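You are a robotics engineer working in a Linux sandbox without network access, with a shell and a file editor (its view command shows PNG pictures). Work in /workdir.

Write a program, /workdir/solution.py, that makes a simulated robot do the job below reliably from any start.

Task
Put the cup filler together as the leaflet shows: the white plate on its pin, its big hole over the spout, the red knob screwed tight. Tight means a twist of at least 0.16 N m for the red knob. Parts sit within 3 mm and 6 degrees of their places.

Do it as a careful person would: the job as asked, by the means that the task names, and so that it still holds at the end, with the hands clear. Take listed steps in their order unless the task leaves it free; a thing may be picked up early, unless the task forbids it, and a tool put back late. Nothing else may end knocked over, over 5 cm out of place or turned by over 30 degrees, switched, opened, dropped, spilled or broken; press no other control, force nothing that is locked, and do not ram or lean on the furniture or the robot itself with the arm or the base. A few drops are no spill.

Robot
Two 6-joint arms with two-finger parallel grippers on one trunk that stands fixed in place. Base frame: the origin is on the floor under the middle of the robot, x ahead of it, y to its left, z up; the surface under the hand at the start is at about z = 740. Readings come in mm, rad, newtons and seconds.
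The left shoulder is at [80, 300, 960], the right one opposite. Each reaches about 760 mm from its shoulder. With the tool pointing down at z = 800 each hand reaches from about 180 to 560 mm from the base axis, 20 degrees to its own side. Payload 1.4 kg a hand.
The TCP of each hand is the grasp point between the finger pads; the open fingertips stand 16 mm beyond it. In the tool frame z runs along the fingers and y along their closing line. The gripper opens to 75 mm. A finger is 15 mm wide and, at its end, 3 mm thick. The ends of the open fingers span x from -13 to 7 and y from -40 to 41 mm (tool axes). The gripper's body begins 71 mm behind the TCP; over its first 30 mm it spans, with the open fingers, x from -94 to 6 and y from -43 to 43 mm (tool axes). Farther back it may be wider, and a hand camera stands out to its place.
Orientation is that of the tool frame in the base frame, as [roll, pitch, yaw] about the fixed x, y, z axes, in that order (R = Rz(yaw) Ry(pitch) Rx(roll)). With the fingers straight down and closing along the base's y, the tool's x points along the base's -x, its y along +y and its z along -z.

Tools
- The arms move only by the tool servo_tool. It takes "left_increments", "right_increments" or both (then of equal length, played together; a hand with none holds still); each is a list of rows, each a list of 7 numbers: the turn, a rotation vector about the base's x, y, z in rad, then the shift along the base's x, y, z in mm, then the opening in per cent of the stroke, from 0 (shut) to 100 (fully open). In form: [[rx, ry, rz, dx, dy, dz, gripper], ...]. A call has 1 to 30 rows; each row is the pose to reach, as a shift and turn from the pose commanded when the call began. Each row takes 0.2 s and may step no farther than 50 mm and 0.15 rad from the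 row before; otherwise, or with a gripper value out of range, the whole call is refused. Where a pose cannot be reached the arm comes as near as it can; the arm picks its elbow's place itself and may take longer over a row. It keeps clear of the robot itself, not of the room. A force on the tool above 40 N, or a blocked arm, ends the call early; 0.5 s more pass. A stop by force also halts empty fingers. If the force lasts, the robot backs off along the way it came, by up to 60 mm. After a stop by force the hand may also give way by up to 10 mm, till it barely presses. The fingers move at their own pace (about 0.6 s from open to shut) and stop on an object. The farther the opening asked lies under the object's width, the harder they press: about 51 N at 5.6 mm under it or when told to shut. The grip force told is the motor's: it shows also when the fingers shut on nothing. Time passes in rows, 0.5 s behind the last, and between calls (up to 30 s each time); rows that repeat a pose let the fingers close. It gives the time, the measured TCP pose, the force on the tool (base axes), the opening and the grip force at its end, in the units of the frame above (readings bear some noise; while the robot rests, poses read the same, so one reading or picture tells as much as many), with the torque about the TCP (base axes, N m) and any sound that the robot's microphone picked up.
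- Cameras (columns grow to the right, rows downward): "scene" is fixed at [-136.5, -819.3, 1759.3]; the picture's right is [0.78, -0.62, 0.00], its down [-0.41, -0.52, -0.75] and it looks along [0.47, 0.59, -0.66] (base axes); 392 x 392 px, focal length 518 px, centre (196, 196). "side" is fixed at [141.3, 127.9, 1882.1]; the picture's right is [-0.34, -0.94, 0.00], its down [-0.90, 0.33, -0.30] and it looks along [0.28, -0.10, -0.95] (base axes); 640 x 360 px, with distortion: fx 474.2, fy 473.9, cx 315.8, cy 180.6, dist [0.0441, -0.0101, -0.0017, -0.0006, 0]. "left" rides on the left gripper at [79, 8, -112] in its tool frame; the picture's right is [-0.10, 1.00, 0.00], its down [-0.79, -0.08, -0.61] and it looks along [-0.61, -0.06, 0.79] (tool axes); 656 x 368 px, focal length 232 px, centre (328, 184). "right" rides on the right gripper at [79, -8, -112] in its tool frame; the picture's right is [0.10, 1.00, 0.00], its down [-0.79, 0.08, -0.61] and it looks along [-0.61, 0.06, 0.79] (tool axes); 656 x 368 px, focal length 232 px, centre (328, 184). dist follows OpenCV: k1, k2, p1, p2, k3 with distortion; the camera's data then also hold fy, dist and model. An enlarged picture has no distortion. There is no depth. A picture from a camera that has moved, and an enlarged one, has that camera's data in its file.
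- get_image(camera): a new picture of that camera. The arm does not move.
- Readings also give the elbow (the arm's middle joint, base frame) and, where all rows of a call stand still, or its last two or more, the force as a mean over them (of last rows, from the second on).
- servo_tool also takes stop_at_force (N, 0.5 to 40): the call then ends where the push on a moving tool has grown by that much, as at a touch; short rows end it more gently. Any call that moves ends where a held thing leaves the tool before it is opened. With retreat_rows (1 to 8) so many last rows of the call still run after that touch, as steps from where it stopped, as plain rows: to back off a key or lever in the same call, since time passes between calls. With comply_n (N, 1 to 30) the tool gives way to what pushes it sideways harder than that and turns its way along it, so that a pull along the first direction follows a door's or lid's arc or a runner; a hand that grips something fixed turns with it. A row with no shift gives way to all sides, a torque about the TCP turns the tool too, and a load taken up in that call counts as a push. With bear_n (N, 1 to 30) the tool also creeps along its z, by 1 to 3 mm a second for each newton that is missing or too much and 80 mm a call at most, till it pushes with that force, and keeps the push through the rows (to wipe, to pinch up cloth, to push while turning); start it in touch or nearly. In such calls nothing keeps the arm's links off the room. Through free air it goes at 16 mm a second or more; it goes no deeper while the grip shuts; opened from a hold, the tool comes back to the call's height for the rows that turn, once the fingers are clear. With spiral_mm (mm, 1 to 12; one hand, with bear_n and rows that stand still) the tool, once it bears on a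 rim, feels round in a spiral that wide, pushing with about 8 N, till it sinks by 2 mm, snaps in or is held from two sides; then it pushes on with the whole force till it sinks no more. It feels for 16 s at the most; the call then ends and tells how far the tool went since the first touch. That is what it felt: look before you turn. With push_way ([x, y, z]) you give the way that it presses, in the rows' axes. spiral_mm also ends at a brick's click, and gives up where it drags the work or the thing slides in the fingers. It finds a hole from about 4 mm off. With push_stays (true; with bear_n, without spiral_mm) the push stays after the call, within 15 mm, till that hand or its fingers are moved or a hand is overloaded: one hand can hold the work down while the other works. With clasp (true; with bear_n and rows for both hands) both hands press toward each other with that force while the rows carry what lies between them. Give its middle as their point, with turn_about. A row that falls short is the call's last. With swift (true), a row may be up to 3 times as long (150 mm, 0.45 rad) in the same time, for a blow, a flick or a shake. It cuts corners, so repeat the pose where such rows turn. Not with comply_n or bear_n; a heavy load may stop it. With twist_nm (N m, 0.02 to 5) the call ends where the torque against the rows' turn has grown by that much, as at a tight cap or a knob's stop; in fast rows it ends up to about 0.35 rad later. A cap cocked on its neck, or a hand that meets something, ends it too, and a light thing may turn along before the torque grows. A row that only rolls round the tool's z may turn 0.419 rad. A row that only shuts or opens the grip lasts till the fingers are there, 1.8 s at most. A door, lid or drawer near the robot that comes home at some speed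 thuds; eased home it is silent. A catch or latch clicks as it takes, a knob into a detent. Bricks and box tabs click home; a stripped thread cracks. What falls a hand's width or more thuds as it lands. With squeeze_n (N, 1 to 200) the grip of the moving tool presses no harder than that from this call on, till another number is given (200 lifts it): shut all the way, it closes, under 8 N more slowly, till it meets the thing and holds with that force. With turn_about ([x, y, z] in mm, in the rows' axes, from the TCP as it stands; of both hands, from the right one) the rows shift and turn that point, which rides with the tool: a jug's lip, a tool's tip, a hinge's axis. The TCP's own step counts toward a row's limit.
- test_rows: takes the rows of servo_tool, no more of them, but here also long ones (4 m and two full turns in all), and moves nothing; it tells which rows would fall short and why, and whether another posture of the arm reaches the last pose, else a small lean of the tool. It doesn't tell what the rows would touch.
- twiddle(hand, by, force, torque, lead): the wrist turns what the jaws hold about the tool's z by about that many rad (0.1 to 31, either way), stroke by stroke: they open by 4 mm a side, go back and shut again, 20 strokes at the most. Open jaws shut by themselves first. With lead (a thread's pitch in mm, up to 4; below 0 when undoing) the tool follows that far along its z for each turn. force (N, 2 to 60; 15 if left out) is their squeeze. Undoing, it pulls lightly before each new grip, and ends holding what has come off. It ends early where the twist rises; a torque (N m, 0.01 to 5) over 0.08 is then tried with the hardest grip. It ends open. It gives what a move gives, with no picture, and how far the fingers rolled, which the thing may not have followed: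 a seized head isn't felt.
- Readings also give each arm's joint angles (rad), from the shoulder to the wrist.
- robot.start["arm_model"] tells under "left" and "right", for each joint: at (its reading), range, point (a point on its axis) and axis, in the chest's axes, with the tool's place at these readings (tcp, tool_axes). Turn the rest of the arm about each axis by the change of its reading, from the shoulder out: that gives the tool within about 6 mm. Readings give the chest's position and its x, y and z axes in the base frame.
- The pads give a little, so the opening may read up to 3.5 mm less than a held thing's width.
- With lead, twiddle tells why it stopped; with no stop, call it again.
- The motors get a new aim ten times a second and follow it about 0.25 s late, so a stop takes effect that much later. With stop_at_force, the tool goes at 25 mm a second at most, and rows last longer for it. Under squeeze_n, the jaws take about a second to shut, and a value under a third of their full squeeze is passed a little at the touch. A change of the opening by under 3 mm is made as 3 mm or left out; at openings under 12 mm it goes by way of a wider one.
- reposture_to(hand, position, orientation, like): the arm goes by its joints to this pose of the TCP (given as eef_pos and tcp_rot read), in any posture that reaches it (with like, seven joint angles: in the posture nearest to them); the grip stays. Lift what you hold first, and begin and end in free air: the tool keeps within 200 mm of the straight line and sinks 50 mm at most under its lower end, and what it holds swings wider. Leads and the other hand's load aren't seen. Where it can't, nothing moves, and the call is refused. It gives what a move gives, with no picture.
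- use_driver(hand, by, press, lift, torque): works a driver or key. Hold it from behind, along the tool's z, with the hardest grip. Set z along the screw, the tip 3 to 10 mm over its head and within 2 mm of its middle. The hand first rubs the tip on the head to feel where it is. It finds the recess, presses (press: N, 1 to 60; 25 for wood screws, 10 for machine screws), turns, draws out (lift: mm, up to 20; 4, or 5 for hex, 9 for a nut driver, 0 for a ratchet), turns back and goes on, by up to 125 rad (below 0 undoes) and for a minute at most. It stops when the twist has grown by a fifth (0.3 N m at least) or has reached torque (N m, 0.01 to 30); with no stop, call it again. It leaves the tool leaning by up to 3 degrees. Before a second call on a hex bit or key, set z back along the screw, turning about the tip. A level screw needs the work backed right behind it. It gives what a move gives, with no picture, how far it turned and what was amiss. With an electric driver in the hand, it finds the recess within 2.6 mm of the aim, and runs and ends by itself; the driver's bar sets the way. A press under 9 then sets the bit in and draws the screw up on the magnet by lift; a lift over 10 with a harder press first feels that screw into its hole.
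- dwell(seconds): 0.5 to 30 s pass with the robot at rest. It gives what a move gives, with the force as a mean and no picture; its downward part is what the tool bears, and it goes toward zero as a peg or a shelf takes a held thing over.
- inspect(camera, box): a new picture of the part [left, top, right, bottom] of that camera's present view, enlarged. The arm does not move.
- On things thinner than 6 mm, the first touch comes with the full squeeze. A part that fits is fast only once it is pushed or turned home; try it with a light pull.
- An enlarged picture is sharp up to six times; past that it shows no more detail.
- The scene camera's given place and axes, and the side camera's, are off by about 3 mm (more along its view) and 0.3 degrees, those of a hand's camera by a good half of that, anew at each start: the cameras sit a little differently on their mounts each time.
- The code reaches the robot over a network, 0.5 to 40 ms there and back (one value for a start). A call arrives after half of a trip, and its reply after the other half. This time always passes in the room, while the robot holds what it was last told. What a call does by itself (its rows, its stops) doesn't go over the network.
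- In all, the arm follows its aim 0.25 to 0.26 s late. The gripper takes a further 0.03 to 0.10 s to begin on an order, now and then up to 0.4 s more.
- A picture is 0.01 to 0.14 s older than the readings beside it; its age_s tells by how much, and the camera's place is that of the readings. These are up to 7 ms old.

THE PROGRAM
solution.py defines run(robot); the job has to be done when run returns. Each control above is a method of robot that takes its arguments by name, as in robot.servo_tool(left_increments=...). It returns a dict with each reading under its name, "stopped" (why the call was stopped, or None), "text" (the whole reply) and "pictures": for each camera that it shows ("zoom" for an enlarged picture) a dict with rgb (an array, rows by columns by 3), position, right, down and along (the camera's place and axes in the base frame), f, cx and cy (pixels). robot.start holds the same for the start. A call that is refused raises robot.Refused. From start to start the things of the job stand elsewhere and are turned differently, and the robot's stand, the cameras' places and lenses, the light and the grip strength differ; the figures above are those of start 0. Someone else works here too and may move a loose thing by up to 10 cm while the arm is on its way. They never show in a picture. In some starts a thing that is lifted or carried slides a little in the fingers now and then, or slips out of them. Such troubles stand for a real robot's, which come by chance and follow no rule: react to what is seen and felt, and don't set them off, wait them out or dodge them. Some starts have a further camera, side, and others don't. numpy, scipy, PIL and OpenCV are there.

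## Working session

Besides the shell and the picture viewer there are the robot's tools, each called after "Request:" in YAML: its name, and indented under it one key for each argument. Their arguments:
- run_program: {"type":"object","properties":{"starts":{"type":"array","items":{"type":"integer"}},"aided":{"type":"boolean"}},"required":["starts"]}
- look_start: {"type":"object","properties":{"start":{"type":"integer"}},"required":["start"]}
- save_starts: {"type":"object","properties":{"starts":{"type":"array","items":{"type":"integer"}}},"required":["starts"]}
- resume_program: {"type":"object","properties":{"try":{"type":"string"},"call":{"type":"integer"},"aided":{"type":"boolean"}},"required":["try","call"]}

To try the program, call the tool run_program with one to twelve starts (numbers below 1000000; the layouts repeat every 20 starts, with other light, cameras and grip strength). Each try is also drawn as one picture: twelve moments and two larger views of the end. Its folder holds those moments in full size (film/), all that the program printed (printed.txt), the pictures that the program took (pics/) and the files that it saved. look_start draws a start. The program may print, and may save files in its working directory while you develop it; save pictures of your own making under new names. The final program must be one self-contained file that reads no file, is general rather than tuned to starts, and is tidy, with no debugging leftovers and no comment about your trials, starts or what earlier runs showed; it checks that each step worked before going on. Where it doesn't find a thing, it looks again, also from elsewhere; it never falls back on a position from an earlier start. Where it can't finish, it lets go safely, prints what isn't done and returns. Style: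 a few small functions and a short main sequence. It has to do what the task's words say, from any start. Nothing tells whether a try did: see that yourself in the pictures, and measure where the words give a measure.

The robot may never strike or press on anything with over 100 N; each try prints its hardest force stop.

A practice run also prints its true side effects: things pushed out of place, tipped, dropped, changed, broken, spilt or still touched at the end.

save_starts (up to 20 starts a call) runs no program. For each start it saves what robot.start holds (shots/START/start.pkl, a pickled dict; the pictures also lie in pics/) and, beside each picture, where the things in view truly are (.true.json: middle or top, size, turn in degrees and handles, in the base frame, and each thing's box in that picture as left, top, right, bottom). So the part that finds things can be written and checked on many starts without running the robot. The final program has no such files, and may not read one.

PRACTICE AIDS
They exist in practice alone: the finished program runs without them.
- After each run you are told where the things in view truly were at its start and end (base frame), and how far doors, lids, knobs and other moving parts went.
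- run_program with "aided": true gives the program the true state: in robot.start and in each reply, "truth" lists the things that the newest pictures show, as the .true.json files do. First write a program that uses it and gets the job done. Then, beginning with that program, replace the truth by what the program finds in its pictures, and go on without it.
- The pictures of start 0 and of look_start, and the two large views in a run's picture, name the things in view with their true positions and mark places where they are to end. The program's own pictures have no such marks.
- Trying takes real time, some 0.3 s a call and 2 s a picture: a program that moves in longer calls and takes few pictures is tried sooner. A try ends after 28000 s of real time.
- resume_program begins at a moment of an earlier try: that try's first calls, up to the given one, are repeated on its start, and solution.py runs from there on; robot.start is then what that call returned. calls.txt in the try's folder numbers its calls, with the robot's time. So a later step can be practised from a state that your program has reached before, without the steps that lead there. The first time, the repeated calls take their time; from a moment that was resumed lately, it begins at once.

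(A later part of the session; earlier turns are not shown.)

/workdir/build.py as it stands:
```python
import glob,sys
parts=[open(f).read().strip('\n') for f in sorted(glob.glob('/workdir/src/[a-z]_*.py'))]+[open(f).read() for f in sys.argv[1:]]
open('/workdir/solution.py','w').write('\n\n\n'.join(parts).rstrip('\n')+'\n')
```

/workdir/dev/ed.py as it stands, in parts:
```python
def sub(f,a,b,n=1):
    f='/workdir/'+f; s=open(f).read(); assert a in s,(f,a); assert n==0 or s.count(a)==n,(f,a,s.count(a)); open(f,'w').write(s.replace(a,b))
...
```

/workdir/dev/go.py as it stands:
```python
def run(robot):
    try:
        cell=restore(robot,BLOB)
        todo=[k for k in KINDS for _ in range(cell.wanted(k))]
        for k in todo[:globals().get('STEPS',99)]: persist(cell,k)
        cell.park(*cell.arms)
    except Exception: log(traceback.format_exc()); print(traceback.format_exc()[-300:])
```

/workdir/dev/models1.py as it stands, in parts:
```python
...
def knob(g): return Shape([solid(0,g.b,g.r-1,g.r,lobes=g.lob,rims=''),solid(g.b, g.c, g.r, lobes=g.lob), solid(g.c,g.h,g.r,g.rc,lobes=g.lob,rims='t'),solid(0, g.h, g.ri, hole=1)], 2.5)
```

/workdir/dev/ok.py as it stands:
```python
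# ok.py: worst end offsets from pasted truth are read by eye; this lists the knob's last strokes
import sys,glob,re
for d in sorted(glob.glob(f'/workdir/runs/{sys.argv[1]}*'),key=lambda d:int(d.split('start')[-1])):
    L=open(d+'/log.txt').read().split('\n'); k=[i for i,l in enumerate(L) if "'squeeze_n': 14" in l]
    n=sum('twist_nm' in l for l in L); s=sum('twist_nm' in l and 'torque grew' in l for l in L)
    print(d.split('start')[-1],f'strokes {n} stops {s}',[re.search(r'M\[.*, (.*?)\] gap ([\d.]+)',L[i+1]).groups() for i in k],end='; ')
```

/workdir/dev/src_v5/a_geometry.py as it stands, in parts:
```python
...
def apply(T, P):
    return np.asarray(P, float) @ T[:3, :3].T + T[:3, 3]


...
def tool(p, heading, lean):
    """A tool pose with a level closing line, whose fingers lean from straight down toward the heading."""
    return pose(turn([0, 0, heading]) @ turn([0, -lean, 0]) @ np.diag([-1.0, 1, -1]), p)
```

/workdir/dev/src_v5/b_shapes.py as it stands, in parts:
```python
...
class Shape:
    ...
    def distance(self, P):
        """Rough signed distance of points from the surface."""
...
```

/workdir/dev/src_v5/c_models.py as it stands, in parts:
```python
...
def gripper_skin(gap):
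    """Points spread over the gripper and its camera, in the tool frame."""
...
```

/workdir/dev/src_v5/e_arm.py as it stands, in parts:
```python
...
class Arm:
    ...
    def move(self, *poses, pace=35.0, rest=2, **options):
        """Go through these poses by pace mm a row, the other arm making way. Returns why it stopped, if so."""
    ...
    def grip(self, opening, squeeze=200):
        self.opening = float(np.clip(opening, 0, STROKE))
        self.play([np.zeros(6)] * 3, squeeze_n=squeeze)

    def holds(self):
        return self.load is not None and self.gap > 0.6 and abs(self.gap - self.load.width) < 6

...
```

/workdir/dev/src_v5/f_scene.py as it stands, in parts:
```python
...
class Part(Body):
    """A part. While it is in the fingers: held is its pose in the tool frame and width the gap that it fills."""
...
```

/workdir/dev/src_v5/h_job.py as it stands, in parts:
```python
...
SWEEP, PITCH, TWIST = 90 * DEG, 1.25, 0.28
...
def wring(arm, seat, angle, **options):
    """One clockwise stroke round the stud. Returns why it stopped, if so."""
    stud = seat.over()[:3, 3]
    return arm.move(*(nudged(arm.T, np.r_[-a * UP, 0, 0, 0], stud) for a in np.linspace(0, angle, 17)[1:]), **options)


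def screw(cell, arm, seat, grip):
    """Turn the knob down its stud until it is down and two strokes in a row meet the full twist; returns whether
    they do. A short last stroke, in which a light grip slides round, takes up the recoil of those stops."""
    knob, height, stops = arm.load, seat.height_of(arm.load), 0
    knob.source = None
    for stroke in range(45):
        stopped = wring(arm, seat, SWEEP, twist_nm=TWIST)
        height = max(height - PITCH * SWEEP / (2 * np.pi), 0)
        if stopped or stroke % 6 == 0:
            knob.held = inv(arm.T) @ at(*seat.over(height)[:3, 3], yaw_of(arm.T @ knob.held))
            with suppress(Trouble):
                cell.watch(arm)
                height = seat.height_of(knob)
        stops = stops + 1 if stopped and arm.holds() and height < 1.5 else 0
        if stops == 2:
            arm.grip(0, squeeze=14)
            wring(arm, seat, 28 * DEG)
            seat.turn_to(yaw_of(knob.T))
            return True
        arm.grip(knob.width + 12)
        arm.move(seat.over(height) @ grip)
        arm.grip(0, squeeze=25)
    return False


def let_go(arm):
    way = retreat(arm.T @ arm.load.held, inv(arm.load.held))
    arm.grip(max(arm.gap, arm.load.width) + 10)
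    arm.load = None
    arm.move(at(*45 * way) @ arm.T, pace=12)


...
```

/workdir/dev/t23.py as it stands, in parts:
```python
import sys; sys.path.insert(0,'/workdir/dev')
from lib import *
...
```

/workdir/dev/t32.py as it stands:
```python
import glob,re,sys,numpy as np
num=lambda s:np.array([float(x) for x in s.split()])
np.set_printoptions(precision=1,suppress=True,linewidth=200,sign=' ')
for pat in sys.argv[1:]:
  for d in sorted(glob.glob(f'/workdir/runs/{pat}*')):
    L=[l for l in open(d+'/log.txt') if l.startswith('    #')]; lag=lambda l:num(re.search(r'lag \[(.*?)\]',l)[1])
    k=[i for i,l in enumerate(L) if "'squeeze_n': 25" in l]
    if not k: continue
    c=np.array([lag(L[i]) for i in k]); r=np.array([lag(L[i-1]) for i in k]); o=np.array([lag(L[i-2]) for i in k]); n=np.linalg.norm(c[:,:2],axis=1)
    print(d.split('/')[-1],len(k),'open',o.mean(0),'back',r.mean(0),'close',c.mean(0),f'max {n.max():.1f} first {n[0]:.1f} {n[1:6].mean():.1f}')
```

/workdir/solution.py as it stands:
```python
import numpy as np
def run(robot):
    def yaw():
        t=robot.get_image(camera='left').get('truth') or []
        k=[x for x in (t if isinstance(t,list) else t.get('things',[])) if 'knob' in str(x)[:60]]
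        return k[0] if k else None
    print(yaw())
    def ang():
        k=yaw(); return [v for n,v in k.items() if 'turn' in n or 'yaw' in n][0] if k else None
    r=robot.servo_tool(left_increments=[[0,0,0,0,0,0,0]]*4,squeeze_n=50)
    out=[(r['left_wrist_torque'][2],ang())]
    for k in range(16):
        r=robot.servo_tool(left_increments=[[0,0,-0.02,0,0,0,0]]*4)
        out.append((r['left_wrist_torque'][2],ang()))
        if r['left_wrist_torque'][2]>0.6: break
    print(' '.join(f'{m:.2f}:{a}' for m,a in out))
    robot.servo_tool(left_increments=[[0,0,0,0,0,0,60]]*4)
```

```bash
cd /workdir && export OMP_NUM_THREADS=1 OPENBLAS_NUM_THREADS=1 && python3 build.py && grep -h "plan knob" runs/029*/log.txt runs/030*/log.txt | sed 's/.*\(left\|right\)/\1/' | cut -c1-60; cat > /tmp/t.py <<'E'
import sys; sys.path.insert(0,'/workdir')
from solution import *
W=at(0,0,127); cups=[Part(CUP_KIND,W@at(ARM*x,ARM*y,-15)) for x,y in QUARTERS]; wheel=Part(WHEEL_KIND,W)
print('cup top',cups[0].T[2,3]+37)
for lean in (25,35,45,55):
  for gap in (31,42,48,52,56):
    out=[]
    for h in np.arange(-90,91,7.5):
        T=at(0,0,148.9,h*DEG)@tool((0,0,11.5),0,lean*DEG)@at(*-PINCH)
        P=apply(T,gripper_skin(gap))
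        out.append(min(c.shape.distance(apply(inv(c.T),P)).min() for c in cups))
    print(lean,gap,f'min {min(out):.1f} lowest z {P[:,2].min():.1f}')
E
python3 /tmp/t.py
```

```text
left w 30 take h8 l35 place h15 l35 [533.7  42.4 888.9] tilt
left w 30 take h24 l35 place h14 l35 [533.9  17.1 888.9] til
left w 30 take h4 l35 place h18 l35 [548.1  30.6 888.9] tilt
left w 30 take h18 l40 place h15 l40 [513.8  57.4 888.9] til
left w 30 take h22 l35 place h17 l35 [521.2  41.3 888.9] til
left w 30 take h17 l35 place h16 l35 [537.2  39.8 888.9] til
left w 30 take h4 l35 place h17 l35 [536.1  31.7 888.9] tilt
left w 30 take h36 l40 place h14 l40 [521.8  60.5 888.9] til
left w 30 take h20 l35 place h15 l35 [524.2  35.1 888.9] til
left w 30 take h12 l35 place h16 l35 [523.   34.7 888.9] til
left w 30 take h20 l35 place h13 l35 [521.8  34.8 888.9] til
left w 30 take h13 l35 place h12 l35 [528.2  21.6 888.9] til
left w 30 take h16 l35 place h15 l35 [529.6  30.2 888.9] til
left w 30 take h32 l35 place h14 l35 [541.   28.5 888.9] til
left w 30 take h10 l35 place h13 l35 [546.9  37.1 888.9] til
left w 30 take h13 l35 place h14 l35 [526.8  37.1 888.9] til
left w 30 take h23 l35 place h18 l35 [545.4  52.6 888.9] til
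left w 30 take h13 l35 place h15 l35 [540.2  35.9 888.9] til
left w 30 take h-60 l40 place h16 l40 [520.1  50.  888.9] ti
left w 30 take h-53 l35 place h15 l35 [524.3  36.8 888.9] ti
left w 30 take h18 l40 place h15 l40 [518.2  59.5 888.9] til
left w 30 take h20 l35 place h14 l35 [523.8  31.2 888.9] til
left w 30 take h37 l35 place h15 l35 [526.1  33.2 888.9] til
left w 30 take h22 l35 place h18 l35 [543.3  52.6 888.9] til
cup top 149.0
25 31 min 6.6 lowest z 153.5
25 42 min 4.5 lowest z 153.5
25 48 min 4.5 lowest z 153.5
25 52 min 4.5 lowest z 153.5
25 56 min 4.5 lowest z 153.5
35 31 min 6.7 lowest z 153.1
35 42 min 4.1 lowest z 153.1
35 48 min 4.1 lowest z 153.1
35 52 min 4.1 lowest z 153.1
35 56 min 4.1 lowest z 153.1
45 31 min 6.5 lowest z 153.0
45 42 min 4.0 lowest z 153.0
45 48 min 4.0 lowest z 153.0
45 52 min 4.0 lowest z 153.0
45 56 min 4.0 lowest z 153.0
55 31 min 6.0 lowest z 146.1
55 42 min 4.0 lowest z 146.1
55 48 min 4.0 lowest z 146.1
55 52 min 4.0 lowest z 146.1
55 56 min 4.0 lowest z 146.1
```

```bash
cd /workdir && cat > /tmp/e.py <<'E'
import sys; sys.path.insert(0,'/workdir/dev')
from ed import *
f='src/h_job.py'
sub(f,"""    for stroke in range(45):
        stopped = wring(arm, seat, SWEEP, twist_nm=TWIST)
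""","""    for stroke in range(60):
        stopped = arm.holds() and wring(arm, seat, SWEEP, twist_nm=TWIST)
""")
sub(f,"        if stopped or stroke % 6 == 0:","        if stopped or stroke % 6 == 0 or not arm.holds():")
sub(f,"arm.grip(knob.width + 12)","arm.grip(knob.width + 22)")
sub(f,"arm.move(at(*45 * way) @ arm.T, pace=12)","arm.move(at(*45 * way) @ arm.T, pace=12, rest=5)")
E
python3 /tmp/e.py && python3 dev/rs.py 030_start153 476 dev/go.py && sed -i 's/^BLOB=/STEPS=1\nBLOB=/' solution.py
```

```text
call 476
```

Request:
resume_program:
  try: "030_start153"
  call: 476

```text
start 153: the program ran to its end; ended at 1006 s after 216 calls; force stops 0; side effects: none; picture: runs/033_start153/film.png
truly, at the start (base frame, mm): orange spout middle [412.0, 241.0, 768.0], turned -113.0 degrees; white slide plate middle [601.0, 246.0, 751.0], turned -79.0 degrees; cup wheel middle [557.0, -205.0, 751.0], turned -90.0 degrees; blue dosing cup middle [441.0, -101.0, 758.0], turned -93.0 degrees; blue dosing cup middle [361.0, -104.0, 758.0], turned -112.0 degrees; blue dosing cup middle [331.0, -272.0, 758.0], turned -110.0 degrees; blue dosing cup middle [501.0, -347.0, 758.0], turned -101.0 degrees; black bridge middle [660.0, 427.0, 752.0], turned -10.0 degrees; steel hopper middle [714.0, -346.0, 786.0], turned -69.0 degrees; red knob middle [323.0, 194.0, 750.0], turned -107.0 degrees; blue clamp frame middle [555.0, -540.0, 758.0], turned -90.0 degrees; thumb nut middle [455.0, -580.0, 746.0], turned -90.0 degrees; frame rest middle [555.0, -540.0, 748.0], turned -90.0 degrees
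truly, at the end (base frame, mm): orange spout middle [482.0, 39.0, 814.0], turned -114.0 degrees; white slide plate middle [530.0, 41.0, 856.0], turned -90.0 degrees; cup wheel middle [530.0, 40.0, 878.0], turned -90.0 degrees; blue dosing cup middle [483.0, 40.0, 870.0], turned -123.0 degrees; blue dosing cup middle [531.0, 87.0, 870.0], turned -112.0 degrees; blue dosing cup middle [530.0, -8.0, 870.0], turned -112.0 degrees; blue dosing cup middle [579.0, 40.0, 870.0], turned -98.0 degrees; black bridge middle [660.0, 427.0, 752.0], turned -10.0 degrees; steel hopper middle [714.0, -346.0, 786.0], turned -69.0 degrees; red knob middle [530.0, 40.0, 899.0], turned -37.0 degrees; thumb nut middle [455.0, -580.0, 746.0], turned -90.0 degrees; blue clamp frame middle [555.0, -540.0, 758.0], turned -90.0 degrees; frame rest middle [555.0, -540.0, 748.0], turned -90.0 degrees
```

```bash
cd /workdir && python3 dev/t32.py 033; python3 dev/ok.py 033; echo; tail -32 runs/033_start153/log.txt | cut -c1-230
```

```text
033_start153 29 open [ 0.4  1.4 -0.1] back [-3.5  4.6  0.1] close [ 2.5 -6.   0. ] max 24.5 first 2.5 2.6
153 strokes 28 stops 2 [('0.12', '31.2')]; 
    #167 l n3 by w[0. 0. 0.] d[0. 0. 0.] at [521.  34. 911.] lag [ 3.5 -8.1  0.7] F[3.4, -4.7, 2.5] M[0.17, 0.11, -0.02] gap 29.4 el 1.08 {'squeeze_n': 25}  
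    #168 l n18 by w[ -0.4  -1.5 -89.9] d[ 4.9 11.5  1.4] at [523.  39. 911.] lag [ 0.8 -1.3  0.2] F[-2.3, -5.5, -1.3] M[-0.16, 0.21, 0.05] gap 29.1 el 1.02 {'twist_nm': 0.28}  
  watch v015 m0.70/238 cams ['0.90', '0.76'] OFF w[ 0.1  0.  14.2] d[0.1 0.2 0.4] | arm w[-0.2  0.  -0.1] d[-0.   0.1 -0.1] slip w[ 0.3 -0.  -1.7] d[0.2 0.2 0.5] obs 0.2 1.7s
    #173 l n3 by w[0. 0. 0.] d[0. 0. 0.] at [522.  38. 910.] lag [-1.  -1.2 -0.6] F[2.7, -1.5, 0.6] M[-0.06, -0.02, 0.02] gap 51.9 el 1.02   ["left hand out of reach, approached as far as the arm can: row 1 (row 1: the arm can't t
    #174 l n17 by w[ 1.4  2.  90.8] d[-4.7 -7.5 -1.8] at [512.  42. 908.] lag [-8.4  6.3 -1.6] F[-4.0, 0.2, -0.7] M[-0.05, 0.02, -0.07] gap 52.2 el 1.14   
    #175 l n3 by w[0. 0. 0.] d[0. 0. 0.] at [517.  34. 909.] lag [ 4.7 -8.4  0.4] F[1.9, -4.9, 0.4] M[-0.07, 0.04, -0.14] gap 31.2 el 1.15 {'squeeze_n': 25}  
    #176 l n18 by w[ -0.3  -1.3 -89.9] d[ 8.1 15.6  1.5] at [522.  47. 909.] lag [0.3 2.4 0. ] F[-2.8, -6.0, -2.0] M[-0.08, 0.09, 0.04] gap 29.1 el 1.09 {'twist_nm': 0.28}  
    #177 l n3 by w[0. 0. 0.] d[0. 0. 0.] at [522.  45. 910.] lag [-0.1 -1.8  0.6] F[-2.0, 0.8, -1.3] M[0.0, 0.03, 0.01] gap 52.2 el 1.08   
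    #178 l n17 by w[ 2.5  3.1 90.5] d[ -4.6 -14.1  -1.2] at [495.  53. 906.] lag [-25.8  17.6  -2.7] F[-5.9, -3.1, 7.0] M[-0.12, -0.05, -0.25] gap 51.9 el 1.01   
    #179 l n3 by w[0. 0. 0.] d[0. 0. 0.] at [500.  35. 905.] lag [  5.5 -17.9  -1. ] F[-10.6, -2.9, 1.6] M[-0.03, -0.08, -0.08] gap 0.0 el 1.01 {'squeeze_n': 25}  
  watch v016 m0.77/121 cams ['0.90', '0.77'] OFF w[-0.   0.4  3.8] d[-0.5 -0.1  0.3] | arm w[-0.  -0.2 -0.1] d[-1.1 -0.8  0.9] slip w[-0.   0.6 -9.1] d[ 0.5  0.8 -0.7] obs 1.0 2.1s
    #184 l n3 by w[0. 0. 0.] d[0. 0. 0.] at [493.  58. 908.] lag [-7.  23.5  1.4] F[-10.2, 2.9, 6.2] M[-0.2, -0.09, -0.15] gap 51.9 el 1.01   
    #185 l n4 by w[-2.8 -9.2  1.1] d[ 28.3 -22.2   1.7] at [495.  57. 906.] lag [-26.   21.1  -3.6] F[-18.2, 3.8, 21.2] M[-0.54, -0.35, -0.39] gap 51.0 el 1.05   
    #186 l n3 by w[0. 0. 0.] d[0. 0. 0.] at [501.  33. 903.] lag [  6.7 -23.6  -2.9] F[-19.9, 0.3, 12.4] M[0.07, -0.28, -0.03] gap 0.0 el 1.05 {'squeeze_n': 25}  
  watch v017 m0.76/111 cams ['0.89', '0.78'] OFF w[-0.   0.4  3.8] d[-0.4 -0.   0.3] | arm w[ 0.2  0.1 -0.2] d[-1.8  1.2  1.6] slip w[-0.3  0.3  0.8] d[ 1.3 -1.2 -1.2] obs 0.6 1.5s
    #191 l n3 by w[0. 0. 0.] d[0. 0. 0.] at [544.  28. 915.] lag [44.9 -6.3  9.7] F[-2.7, 1.4, 0.0] M[0.01, 0.1, -0.08] gap 52.2 el 1.04   
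    #192 l n3 by w[ 2.1  5.7 -1. ] d[-23.7   7.5  -4.7] at [523.  36. 908.] lag [ 2.3  0.5 -1.7] F[3.4, -2.5, 0.6] M[0.04, 0.03, 0.01] gap 52.2 el 1.06   
    #193 l n3 by w[0. 0. 0.] d[0. 0. 0.] at [524.  34. 909.] lag [ 1.  -2.2  0.5] F[2.8, -3.1, 0.5] M[0.1, 0.14, 0.03] gap 29.4 el 1.05 {'squeeze_n': 25}  
    #194 l n18 by w[ -0.3  -1.5 -90. ] d[-0.3  8.1  1.5] at [523.  31. 909.] lag [ 0.6 -6.3 -0.4] F[2.0, -1.0, 1.9] M[0.04, -0.11, 0.01] gap 29.4 el 1.19 {'twist_nm': 0.28} stopped in row 15 (left hand): the torque grew by the amo
  watch v018 m0.67/210 cams ['0.80', '0.75'] OFF w[ -0.1   0.4 -19.2] d[-0.2  0.4  0.2] | arm w[ 0.3 -0.2  0.7] d[ 1.9  1.8 -2. ] slip w[-0.3  0.6  6.8] d[-2.1 -1.5  2.1] obs 1.1 2.2s
    #199 l n3 by w[0. 0. 0.] d[0. 0. 0.] at [525.  33. 907.] lag [ 0.  -0.3  0. ] F[-0.1, 0.2, -0.6] M[-0.01, 0.05, -0.06] gap 52.2 el 1.20   
    #200 l n15 by w[ 2.2  3.7 77.6] d[-5.7 -1.6  1.9] at [521.  37. 910.] lag [ 0.6  1.8 -0.2] F[-2.2, 2.4, -0.1] M[0.03, 0.02, 0.02] gap 52.2 el 1.05   
    #201 l n3 by w[0. 0. 0.] d[0. 0. 0.] at [521.  35. 911.] lag [ 0.4 -2.9  1.1] F[1.6, -2.3, 2.6] M[0.05, 0.14, 0.08] gap 30.9 el 1.05 {'squeeze_n': 25}  
    #202 l n18 by w[ -0.7  -1.9 -89.9] d[2.9 9.8 1.5] at [526.  34. 911.] lag [ 1.7 -8.2 -0.9] F[-0.8, 1.7, -0.1] M[-0.04, -0.07, -0.13] gap 29.1 el 1.31 {'twist_nm': 0.28} stopped in row 7 (left hand): the torque grew by the amou
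  watch v019 m0.78/167 cams ['0.90', '0.79'] OFF w[  0.2   0.  -14.4] d[-0.5  0.1  0.3] | arm w[-0.1 -0.1 -0.1] d[1.3 0.4 0. ] slip w[0.3 0.1 2.1] d[-1.8 -0.3  0.3] obs 0.5 1.7s
    #207 l n3 by w[0. 0. 0.] d[0. 0. 0.] at [528.  35. 911.] lag [ 0.2  0.5 -0.1] F[-0.7, -0.4, -0.1] M[0.04, -0.03, 0.06] gap 29.4 el 1.31 {'squeeze_n': 14}  
    #208 l n18 by w[ -0.2  -0.5 -28. ] d[-0.7  0.2  0.5] at [527.  33. 911.] lag [ 0.7 -0.3  0.2] F[-2.7, 0.7, 0.0] M[-0.05, 0.0, 0.12] gap 31.2 el 1.30   
    #209 l n3 by w[0. 0. 0.] d[0. 0. 0.] at [528.  33. 911.] lag [0.3 0.2 0.2] F[-3.4, 0.7, -0.9] M[-0.02, 0.02, 0.03] gap 41.1 el 1.30   
    #210 l n9 by w[ 0. -0.  0.] d[ 0.3 -0.1 45. ] at [526.  35. 954.] lag [-1.8  1.7 -2.3] F[1.2, -0.9, 0.0] M[-0.01, 0.0, 0.06] gap 41.1 el 1.16   
  confirm v020 True m0.75/452 cams ['0.88', '0.76']
    #215 r n19 by w[-23.3  27.  -45.1] d[-148.7 -193.5  -52.6] at [ 300. -290.  983.] lag [0.6 1.1 0.6] F[0.9, 1.2, 1.5] M[0.04, -0.02, -0.01] gap 54.9 el 1.90   
    #216 l n21 by w[14.7 22.7 22.5] d[-229.   251.3   28.5] at [300. 287. 985.] lag [ 0.8 -3.2  1.5] F[2.0, -0.6, 0.3] M[-0.02, 0.02, 0.01] gap 41.1 el 1.89   
```

```bash
cd /workdir && grep -v "n3 by w\[0. 0. 0.\].*gap 5" runs/033_start153/log.txt | sed -n 18,105p | cut -c1-190; ls runs/033_start153 | head -50
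```

```text
    #31 l n3 by w[-0.1  0.1  0.1] d[ 0.5  0.3 -0.6] at [522.  35. 926.] lag [ 0.6  0.2 -1.4] F[1.7, -1.0, 0.0] M[-0.04, 0.03, -0.02] gap 30.3 el 0.96   
  watch v006 m0.72/199 cams ['0.88', '0.74'] OFF w[  0.3  -0.  -14.9] d[-0.5 -0.7 15.4] | arm w[ 0.   0.1 -0.1] d[-0.9 -0.8 -0.6] slip w[0.1 0.  0.2] d[ 0.   0.1 -0. ] obs 0.1 1.5s
    #36 l n3 by w[-0.2  0.  -0.1] d[0.3 0.5 0.9] at [522.  34. 927.] lag [0.9 0.  0.8] F[-1.8, 1.5, -0.8] M[-0.01, 0.0, 0.02] gap 30.3 el 0.96   
  watch v007 m0.74/195 cams ['0.87', '0.74'] OFF w[  0.1  -0.3 -15. ] d[ 0.6 -1.4 17.4] | arm w[-0.1 -0.  -0.2] d[-0.2 -1.2  0.3] slip w[ 0.  -0.  -0.1] d[ 0. -0. -0.] obs 0.1 1.5s
    #41 l n3 by w[-0.1  0.2  0. ] d[-0.3  0.9 -0.3] at [522.  34. 926.] lag [ 0.3 -0.3 -0.4] F[2.3, -1.8, 0.5] M[-0.02, 0.01, -0.01] gap 30.3 el 0.96   
  watch v008 m0.73/195 cams ['0.89', '0.74'] OFF w[ -0.1  -0.  -15.4] d[ 0.4 -1.2 16.6] | arm w[ 0.1 -0.   0. ] d[-0.1 -0.2 -0. ] slip w[ 0.  -0.  -0.3] d[-0.  0.  0.] obs 0.1 1.6s
    #46 l n3 by w[0.1 0.  0.2] d[-0.2  0.6  0.2] at [522.  34. 928.] lag [ 0.3 -0.3  1.5] F[-2.2, 1.8, -1.0] M[0.0, 0.0, -0.03] gap 30.3 el 0.95   
  watch v009 m0.75/196 cams ['0.88', '0.75'] OFF w[ -0.3  -0.  -14.7] d[ 0.3 -1.2 18.4] | arm w[-0.1 -0.  -0.1] d[-0.2 -0.3  0.1] slip w[-0.1  0.   0.5] d[-0.  0. -0.] obs 0.1 1.4s
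    #51 l n6 by w[ 0.3 -0.  -0.3] d[ -0.4   1.1 -11.6] at [521.  34. 917.] lag [-0.3 -0.4  0.4] F[3.3, -3.3, 5.6] M[-0.14, 0.14, 0.02] gap 30.3 el 1.01   
  watch v010 m0.78/190 cams ['0.88', '0.76'] OFF w[  0.    0.1 -15.1] d[-0.5 -0.3  7.9] | arm w[-0. -0.  0.] d[-0.1  0.1  0.6] slip w[ 0.1  0.4 -0.4] d[-0.1 -0.   0. ] obs 0.3 1.4s
    #56 l n18 by w[ -0.8  -1.5 -90. ] d[3.6 9.4 1.4] at [523.  39. 918.] lag [ 0.6 -0.7  0. ] F[-3.3, 1.1, -1.3] M[-0.11, 0.19, 0.04] gap 30.3 el 1.04 {'twist_nm': 0.28}  
  watch v011 m0.75/235 cams ['0.90', '0.75'] OFF w[  0.1   0.  -14.9] d[0.1 0.2 7.3] | arm w[0.3 0.2 0.3] d[-0.3  0.4 -0.5] slip w[-0.2 -0.2 -0.4] d[ 0.4 -0.3  0.3] obs 0.8 1.5s
    #62 l n16 by w[ 1.1  2.2 87.6] d[-4.5 -8.1 -0.2] at [521.  37. 918.] lag [0.9 1.3 0.8] F[-5.4, 4.6, -1.8] M[-0.01, 0.03, -0.02] gap 52.2 el 1.04   
    #63 l n3 by w[0. 0. 0.] d[0. 0. 0.] at [521.  35. 918.] lag [ 0.  -2.5 -0.1] F[2.2, -2.0, 1.9] M[0.15, 0.08, 0.04] gap 30.9 el 1.04 {'squeeze_n': 25}  
    #64 l n18 by w[ -0.6  -1.9 -89.9] d[4.  8.9 1.3] at [524.  40. 918.] lag [1.3 0.7 0.1] F[-0.3, -1.6, -0.4] M[-0.02, 0.17, 0.1] gap 30.9 el 1.02 {'twist_nm': 0.28}  
    #66 l n17 by w[ 0.6  2.5 89.8] d[-5.  -8.8 -2.1] at [519.  37. 917.] lag [-1.   1.4  0.1] F[-2.5, 2.9, -0.6] M[-0.03, -0.01, -0.05] gap 51.9 el 1.06   
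    #67 l n3 by w[0. 0. 0.] d[0. 0. 0.] at [521.  34. 917.] lag [ 1.3 -3.  -0.1] F[-1.9, 1.9, 0.3] M[-0.09, -0.12, -0.04] gap 30.9 el 1.05 {'squeeze_n': 25}  
    #68 l n18 by w[ -0.6  -1.9 -89.9] d[4.2 9.9 1.3] at [523.  41. 917.] lag [1.4 0.7 0.1] F[-3.4, 0.3, -2.5] M[-0.09, -0.02, 0.09] gap 30.9 el 0.99 {'twist_nm': 0.28}  
    #70 l n17 by w[ 0.4  1.7 89.9] d[-5.2 -9.6 -1.3] at [519.  37. 917.] lag [-1.4  1.1  0.4] F[-3.1, 1.6, -0.8] M[-0.05, 0.01, -0.02] gap 51.9 el 1.06   
    #71 l n3 by w[0. 0. 0.] d[0. 0. 0.] at [520.  35. 917.] lag [ 0.7 -2.2  0. ] F[2.3, -2.9, 2.2] M[0.09, 0.0, 0.02] gap 30.9 el 1.06 {'squeeze_n': 25}  
    #72 l n18 by w[ -0.6  -1.9 -89.9] d[ 5.7 10.4  1.3] at [523.  43. 917.] lag [ 0.8  1.3 -0.1] F[-3.6, 0.7, -1.1] M[-0.1, -0.02, 0.03] gap 30.9 el 1.00 {'twist_nm': 0.28}  
    #74 l n17 by w[ 0.6  2.  90.3] d[ -4.9 -11.   -0.9] at [520.  37. 918.] lag [-0.7  0.8  1.6] F[-2.4, 1.5, -0.2] M[0.0, 0.01, 0.0] gap 51.9 el 1.05   
    #75 l n3 by w[0. 0. 0.] d[0. 0. 0.] at [520.  34. 918.] lag [ 0.5 -2.5  0.1] F[2.6, -1.2, 2.9] M[-0.13, -0.02, 0.01] gap 30.6 el 1.04 {'squeeze_n': 25}  
    #76 l n18 by w[ -0.6  -1.9 -89.9] d[ 4.6 10.5  1.3] at [523.  42. 918.] lag [ 1.3  1.  -0.2] F[-3.8, 0.3, 0.2] M[-0.05, -0.03, 0.06] gap 30.6 el 1.00 {'twist_nm': 0.28}  
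    #78 l n17 by w[ 0.9  1.7 89.8] d[ -3.5 -11.3  -0.5] at [520.  36. 919.] lag [-0.   0.1  2.7] F[-3.0, 1.8, 0.6] M[-0.02, 0.01, -0.03] gap 51.6 el 1.03   
    #79 l n3 by w[0. 0. 0.] d[0. 0. 0.] at [521.  34. 918.] lag [ 0.4 -2.3 -0.5] F[4.4, -3.9, 4.4] M[-0.01, 0.11, -0.01] gap 30.3 el 1.02 {'squeeze_n': 25}  
    #80 l n18 by w[ -0.6  -1.9 -89.9] d[ 3.4 10.4  1.3] at [523.  41. 918.] lag [ 2.1  0.5 -0.1] F[0.2, -1.0, 1.2] M[0.0, 0.15, 0.04] gap 30.3 el 1.01 {'twist_nm': 0.28}  
    #82 l n17 by w[ 0.1  2.3 89.9] d[-5.6 -9.1 -3.3] at [518.  37. 916.] lag [-2.   1.2  0.3] F[-3.2, 2.3, -1.0] M[-0.03, -0.01, 0.02] gap 52.5 el 1.08   
    #83 l n3 by w[0. 0. 0.] d[0. 0. 0.] at [520.  35. 915.] lag [ 1.3 -2.1 -1. ] F[3.3, -2.5, 0.3] M[0.16, 0.05, 0.02] gap 30.3 el 1.08 {'squeeze_n': 25}  
    #84 l n18 by w[ -0.6  -1.9 -89.9] d[ 5.9 10.2  1.3] at [523.  43. 915.] lag [ 0.3  1.6 -0. ] F[-3.3, 0.3, -0.2] M[-0.01, 0.11, 0.04] gap 29.4 el 1.01 {'twist_nm': 0.28}  
  watch v012 m0.76/238 cams ['0.91', '0.74'] OFF w[ 0.1 -0.  21.6] d[0.2 0.2 5.4] | arm w[ 0.   0.  -0.4] d[-1.  -1.6 -0.6] slip w[ 0.1 -0.  -5.9] d[1.2 1.8 0.6] obs 0.8 1.6s
    #90 l n17 by w[ 0.8  1.3 90.3] d[ -3.  -10.6  -0.6] at [520.  35. 915.] lag [-0.6 -0.2 -0.1] F[-2.3, 1.9, -0.7] M[0.01, -0.03, -0.02] gap 52.2 el 1.06   
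    #91 l n3 by w[0. 0. 0.] d[0. 0. 0.] at [520.  33. 915.] lag [ 0.6 -2.1 -0.4] F[-1.8, 1.6, 0.0] M[0.03, -0.08, 0.01] gap 29.4 el 1.05 {'squeeze_n': 25}  
    #92 l n18 by w[ -0.6  -1.9 -89.9] d[ 4.  11.5  1.4] at [523.  40. 914.] lag [ 1.4 -1.  -0.3] F[-2.5, -1.3, -4.6] M[0.1, 0.29, 0.09] gap 29.1 el 1.04 {'twist_nm': 0.28}  
    #94 l n17 by w[ 1.3  2.8 89.1] d[-5.8 -8.3 -0.7] at [519.  38. 917.] lag [-1.   2.5  2.3] F[-3.1, 2.0, -1.3] M[-0.02, -0.02, -0.01] gap 51.9 el 1.04   
    #95 l n3 by w[0. 0. 0.] d[0. 0. 0.] at [521.  34. 916.] lag [ 1.3 -4.3 -1. ] F[-3.4, 2.0, -0.4] M[-0.08, -0.06, -0.01] gap 29.1 el 1.04 {'squeeze_n': 25}  
    #96 l n18 by w[ -0.6  -1.9 -89.9] d[ 4.3 10.7  1.4] at [523.  40. 916.] lag [ 1.  -0.6 -0.1] F[-1.1, -2.5, 0.0] M[0.01, 0.27, 0.11] gap 29.1 el 1.01 {'twist_nm': 0.28}  
    #98 l n17 by w[ 0.   1.3 90.8] d[ -2.6 -11.7  -2.1] at [521.  38. 915.] lag [0.5 2.  0.8] F[-3.6, 2.5, -1.4] M[-0.03, -0.01, -0.03] gap 52.2 el 1.05   
    #99 l n3 by w[0. 0. 0.] d[0. 0. 0.] at [523.  35. 916.] lag [ 1.9 -2.8  0.7] F[-1.6, 1.0, -0.3] M[-0.03, -0.06, -0.06] gap 29.1 el 1.05 {'squeeze_n': 25}  
    #100 l n18 by w[ -0.6  -1.9 -89.9] d[3.1 7.6 1.4] at [523.  38. 916.] lag [ 0.5 -0.4 -0.3] F[-2.5, -2.1, -2.8] M[-0.05, 0.26, 0.07] gap 29.1 el 1.04 {'twist_nm': 0.28}  
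    #102 l n17 by w[ 0.5  2.2 89.9] d[-3.6 -8.7 -2.2] at [521.  38. 916.] lag [0.3 1.9 2. ] F[-2.6, 2.3, -1.8] M[-0.01, -0.04, -0.01] gap 52.2 el 1.04   
    #103 l n3 by w[0. 0. 0.] d[0. 0. 0.] at [521.  34. 914.] lag [ 0.6 -3.9 -1.7] F[-1.0, -0.2, 0.4] M[0.11, 0.08, -0.04] gap 29.1 el 1.04 {'squeeze_n': 25}  
    #104 l n18 by w[ -0.6  -1.9 -89.9] d[ 3.4 10.3  1.4] at [523.  39. 914.] lag [ 1.5 -0.7 -0.1] F[-2.3, -2.0, -0.2] M[-0.03, 0.28, 0.09] gap 29.1 el 1.03 {'twist_nm': 0.28}  
    #106 l n17 by w[ 1.   1.9 89.9] d[-3.2 -9.8 -1.7] at [520.  37. 915.] lag [0.1 1.7 1.1] F[-2.5, 2.6, -0.1] M[-0.02, 0.01, -0.01] gap 52.2 el 1.04   
    #107 l n3 by w[0. 0. 0.] d[0. 0. 0.] at [522.  35. 914.] lag [ 1.7 -2.8 -0.5] F[3.1, -3.3, 2.3] M[0.12, 0.2, 0.02] gap 29.1 el 1.04 {'squeeze_n': 25}  
    #108 l n18 by w[ -0.6  -1.9 -89.9] d[3.4 8.5 1.4] at [523.  38. 915.] lag [ 0.3 -0.6  0.3] F[-1.4, -2.1, -2.9] M[-0.07, 0.27, 0.06] gap 29.1 el 1.03 {'twist_nm': 0.28}  
    #110 l n17 by w[ 0.6  2.5 89.3] d[-5.5 -6.  -2.4] at [518.  40. 914.] lag [-2.3  4.3  0.3] F[-2.6, 1.1, 0.2] M[0.04, -0.02, -0.02] gap 51.9 el 1.06   
    #111 l n3 by w[0. 0. 0.] d[0. 0. 0.] at [520.  35. 914.] lag [ 2.  -5.1  0.1] F[-2.6, 1.4, 0.6] M[-0.04, -0.11, -0.05] gap 29.1 el 1.06 {'squeeze_n': 25}  
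    #112 l n18 by w[ -0.6  -1.9 -89.9] d[ 5.9 10.3  1.4] at [522.  41. 914.] lag [-0.1 -0.2 -0.2] F[-2.6, -1.9, -3.7] M[-0.2, 0.05, 0.06] gap 28.8 el 1.00 {'twist_nm': 0.28}  
  watch v013 m0.73/234 cams ['0.90', '0.76'] OFF w[ 0.1  0.1 16.4] d[0.1 0.1 3.6] | arm w[-0.1  0.  -0. ] d[-0.1 -0.8 -0.1] slip w[ 0.2  0.1 -4.7] d[0.2 1.  0.1] obs 0.1 1.6s
    #118 l n17 by w[ 1.   2.  90.5] d[-5.8 -8.8 -1.7] at [518.  40. 914.] lag [-2.3  4.3  0.8] F[-3.7, 2.5, -0.2] M[-0.01, 0.02, -0.01] gap 51.9 el 1.04   
    #119 l n3 by w[0. 0. 0.] d[0. 0. 0.] at [521.  35. 915.] lag [ 3.  -5.3  0.6] F[1.8, -3.1, 0.3] M[-0.03, -0.06, -0.04] gap 29.1 el 1.04 {'squeeze_n': 25}  
    #120 l n18 by w[ -0.5  -1.7 -89.9] d[4.7 9.8 1.4] at [522.  39. 914.] lag [-0.1 -0.6 -0.2] F[-1.4, -1.0, -2.8] M[-0.14, 0.29, 0.1] gap 28.8 el 1.04 {'twist_nm': 0.28}  
    #122 l n17 by w[ 0.3  2.4 89.5] d[-5.6 -7.5 -2.4] at [517.  43. 911.] lag [-3.7  6.9 -1.3] F[-5.9, 4.1, -1.0] M[-0.07, -0.04, 0.0] gap 51.9 el 1.09   
    #123 l n3 by w[0. 0. 0.] d[0. 0. 0.] at [520.  35. 913.] lag [ 2.9 -7.8  1.6] F[3.8, -4.7, 1.3] M[0.19, 0.25, -0.02] gap 29.4 el 1.08 {'squeeze_n': 25}  
    #124 l n18 by w[ -0.5  -1.7 -89.9] d[ 6.4 11.1  1.4] at [523.  41. 913.] lag [ 0.2 -0.1  0.2] F[6.4, -5.5, -0.5] M[0.11, 0.17, 0.03] gap 28.8 el 1.00 {'twist_nm': 0.28}  
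    #126 l n17 by w[ 0.8  2.1 91.2] d[-5.8 -9.2 -2.2] at [517.  43. 911.] lag [-3.3  7.3 -1. ] F[-2.2, 1.6, -0.5] M[-0.02, -0.04, -0.03] gap 51.9 el 1.06   
    #127 l n3 by w[0. 0. 0.] d[0. 0. 0.] at [521.  35. 912.] lag [ 4.2 -8.   0.5] F[-2.9, -0.1, 0.1] M[0.05, -0.02, -0.04] gap 29.4 el 1.05 {'squeeze_n': 25}  
    #128 l n18 by w[ -0.5  -1.7 -89.9] d[4.9 9.2 1.3] at [523.  41. 912.] lag [0.2 0.8 0.1] F[-3.8, -3.5, -3.5] M[-0.08, 0.18, 0.05] gap 29.1 el 1.02 {'twist_nm': 0.28}  
    #130 l n17 by w[ 0.8  1.8 89.6] d[-5.4 -8.4 -0.2] at [517.  43. 912.] lag [-3.3  7.7 -0.1] F[-2.5, 1.1, -0.9] M[-0.02, 0.01, -0.01] gap 51.9 el 1.06   
    #131 l n3 by w[0. 0. 0.] d[0. 0. 0.] at [520.  35. 913.] lag [ 3.3 -8.4  0.7] F[-1.9, -0.5, -0.5] M[-0.05, -0.11, -0.08] gap 29.4 el 1.04 {'squeeze_n': 25}  
    #132 l n18 by w[ -0.5  -1.7 -89.9] d[ 5.8 10.1  1.3] at [523.  41. 913.] lag [0.1 0.8 0.3] F[1.9, -5.0, 0.0] M[-0.11, 0.24, 0.06] gap 28.8 el 1.01 {'twist_nm': 0.28}  
    #134 l n17 by w[ 0.8  1.6 89.7] d[-4.7 -9.1 -1.5] at [517.  44. 912.] lag [-3.   8.5  0.2] F[-3.7, 2.4, -1.6] M[-0.02, 0.02, -0.02] gap 51.9 el 1.05   
    #135 l n3 by w[0. 0. 0.] d[0. 0. 0.] at [521.  35. 912.] lag [ 3.8 -8.9  0.1] F[3.6, -4.8, 0.9] M[0.26, 0.3, -0.01] gap 29.1 el 1.04 {'squeeze_n': 25}  
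    #136 l n18 by w[ -0.5  -1.7 -89.9] d[5.3 9.  1.3] at [523.  40. 912.] lag [-0.1  0.5 -0.3] F[-2.6, -4.2, 0.2] M[-0.16, 0.23, 0.02] gap 29.1 el 1.02 {'twist_nm': 0.28}  
    #138 l n17 by w[ 0.8  2.  90.1] d[-5.4 -8.1 -1.4] at [517.  44. 913.] lag [-3.6  8.1  1.2] F[-3.2, 2.3, -1.2] M[-0.08, -0.02, -0.03] gap 51.9 el 1.04   
    #139 l n3 by w[0. 0. 0.] d[0. 0. 0.] at [520.  35. 913.] lag [ 3.3 -8.8  0.2] F[2.8, -5.2, 3.5] M[-0.02, 0.07, 0.01] gap 29.4 el 1.03 {'squeeze_n': 25}  
    #140 l n18 by w[ -0.5  -1.7 -89.9] d[ 6.1 10.4  1.3] at [523.  43. 913.] lag [0.1 1.6 0.3] F[-2.3, -5.3, -0.3] M[0.03, 0.12, 0.05] gap 28.8 el 0.99 {'twist_nm': 0.28}  
  watch v014 m0.73/243 cams ['0.90', '0.76'] OFF w[ 0.   0.  16.5] d[0.1 0.2 1.7] | arm w[-0.2  0.1 -0. ] d[-0.7 -1.9 -0. ] slip w[ 0.2 -0.  -0.1] d[0.8 2.1 0. ] obs 0.1 1.7s
    #146 l n17 by w[ 1.   1.3 90.3] d[-5.  -8.  -3.4] at [514.  42. 908.] lag [-6.5  6.5 -2.7] F[0.3, -3.0, -0.6] M[0.02, 0.08, -0.1] gap 52.2 el 1.03   
    #147 l n3 by w[0. 0. 0.] d[0. 0. 0.] at [520.  35. 909.] lag [ 6.2 -7.5  1.1] F[-2.4, -3.7, 0.6] M[0.26, 0.04, 0.0] gap 30.9 el 1.02 {'squeeze_n': 25}  
    #148 l n18 by w[ -0.4  -1.5 -89.9] d[ 5.9 11.1  1.3] at [522.  42. 910.] lag [-0.5  1.  -0. ] F[-4.8, -4.1, -0.9] M[-0.11, 0.03, 0.07] gap 29.1 el 1.04 {'twist_nm': 0.28}  
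    #150 l n17 by w[ 0.8  1.8 90.1] d[-4.7 -9.  -0. ] at [514.  43. 908.] lag [-6.7  7.1 -2.7] F[-2.3, -1.3, -1.5] M[-0.04, 0.13, -0.12] gap 52.2 el 1.13   
    #151 l n3 by w[0. 0. 0.] d[0. 0. 0.] at [520.  35. 910.] lag [ 6.5 -7.7  2.2] F[-1.6, -3.7, -0.5] M[0.22, 0.02, -0.08] gap 29.7 el 1.13 {'squeeze_n': 25}  
    #152 l n18 by w[ -0.4  -1.5 -89.9] d[ 6.1 10.6  1.5] at [523.  41. 911.] lag [ 0.2 -0.   0.4] F[-2.5, -7.8, -5.1] M[-0.12, 0.09, 0.09] gap 29.1 el 1.08 {'twist_nm': 0.28}  
    #154 l n17 by w[ 0.5  1.4 89.4] d[ -5.7 -24.1   0.1] at [521.  38. 914.] lag [0.6 2.1 3.6] F[-2.5, 2.0, -0.6] M[-0.01, 0.0, 0.0] gap 51.9 el 1.03   
    #155 l n3 by w[0. 0. 0.] d[0. 0. 0.] at [523.  33. 913.] lag [ 1.6 -4.7 -1. ] F[-2.8, 1.9, 0.1] M[-0.11, -0.03, -0.02] gap 30.0 el 1.04 {'squeeze_n': 25}  
    #156 l n18 by w[ -0.4  -1.5 -89.9] d[ 1.6 10.4  1.5] at [522.  36. 914.] lag [ 1.6 -2.   0.2] F[-1.5, -3.4, -0.5] M[-0.06, 0.24, 0.1] gap 29.1 el 1.07 {'twist_nm': 0.28}  
    #158 l n17 by w[ 0.1  1.5 90. ] d[ -1.4 -11.3  -4. ] at [521.  36. 911.] lag [0.2 0.7 0.6] F[-3.2, 3.4, -0.7] M[-0.01, -0.05, -0.05] gap 52.2 el 1.06   
    #159 l n3 by w[0. 0. 0.] d[0. 0. 0.] at [522.  33. 911.] lag [ 1.6 -3.4 -0.2] F[-1.3, 2.0, 0.2] M[-0.05, -0.07, -0.06] gap 29.1 el 1.05 {'squeeze_n': 25}  
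    #160 l n18 by w[ -0.4  -1.5 -89.9] d[ 1.8 10.9  1.5] at [522.  36. 911.] lag [ 1.7 -3.2  0.2] F[-1.8, -3.2, 0.0] M[-0.03, 0.32, 0.01] gap 29.1 el 1.07 {'twist_nm': 0.28}  
    #162 l n17 by w[ 0.6  1.8 89.8] d[-3.  -8.9 -1.9] at [519.  38. 910.] lag [-1.4  2.7  0.1] F[-2.3, 2.4, -1.1] M[-0.03, 0.02, -0.02] gap 52.2 el 1.08   
    #163 l n3 by w[0. 0. 0.] d[0. 0. 0.] at [522.  34. 910.] lag [ 2.6 -4.8  0.1] F[3.6, -3.6, 0.7] M[-0.01, 0.0, 0.04] gap 29.1 el 1.06 {'squeeze_n': 25}  
    #164 l n18 by w[ -0.4  -1.5 -89.9] d[ 3.1 10.9  1.5] at [522.  37. 910.] lag [ 1.1 -2.9 -0.1] F[4.6, -4.4, -0.7] M[-0.11, 0.27, 0.07] gap 29.1 el 1.06 {'twist_nm': 0.28}  
    #166 l n17 by w[ 0.7  3.1 89.9] d[-5.4 -4.7 -1.1] at [517.  42. 910.] lag [-3.5  6.5  0.5] F[-2.0, 1.9, -2.1] M[0.0, 0.0, -0.07] gap 52.2 el 1.08   
    #167 l n3 by w[0. 0. 0.] d[0. 0. 0.] at [521.  34. 911.] lag [ 3.5 -8.1  0.7] F[3.4, -4.7, 2.5] M[0.17, 0.11, -0.02] gap 29.4 el 1.08 {'squeeze_n': 25}  
    #168 l n18 by w[ -0.4  -1.5 -89.9] d[ 4.9 11.5  1.4] at [523.  39. 911.] lag [ 0.8 -1.3  0.2] F[-2.3, -5.5, -1.3] M[-0.16, 0.21, 0.05] gap 29.1 el 1.02 {'twist_nm': 0.28}  
  watch v015 m0.70/238 cams ['0.90', '0.76'] OFF w[ 0.1  0.  14.2] d[0.1 0.2 0.4] | arm w[-0.2  0.  -0.1] d[-0.   0.1 -0.1] slip w[ 0.3 -0.  -1.7] d[0.2 0.2 0.5] obs 0.2 1.7s
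calls.txt
film
film.png
log.txt
pics
printed.txt
snap_2.pkl
solution.py
v001.jpg
v001.pkl
v002.jpg
v002.pkl
v003.jpg
v003.pkl
v004.jpg
v004.pkl
v005.jpg
v005.pkl
v006.jpg
v006.pkl
v007.jpg
v007.pkl
v008.jpg
v008.pkl
v009.jpg
v009.pkl
v010.jpg
v010.pkl
v011.jpg
v011.pkl
v012.jpg
v012.pkl
v013.jpg
v013.pkl
v014.jpg
v014.pkl
v015.jpg
v015.pkl
v016.jpg
v016.pkl
v017.jpg
v017.pkl
v018.jpg
v018.pkl
v019.jpg
v019.pkl
v020.jpg
v020.pkl
```

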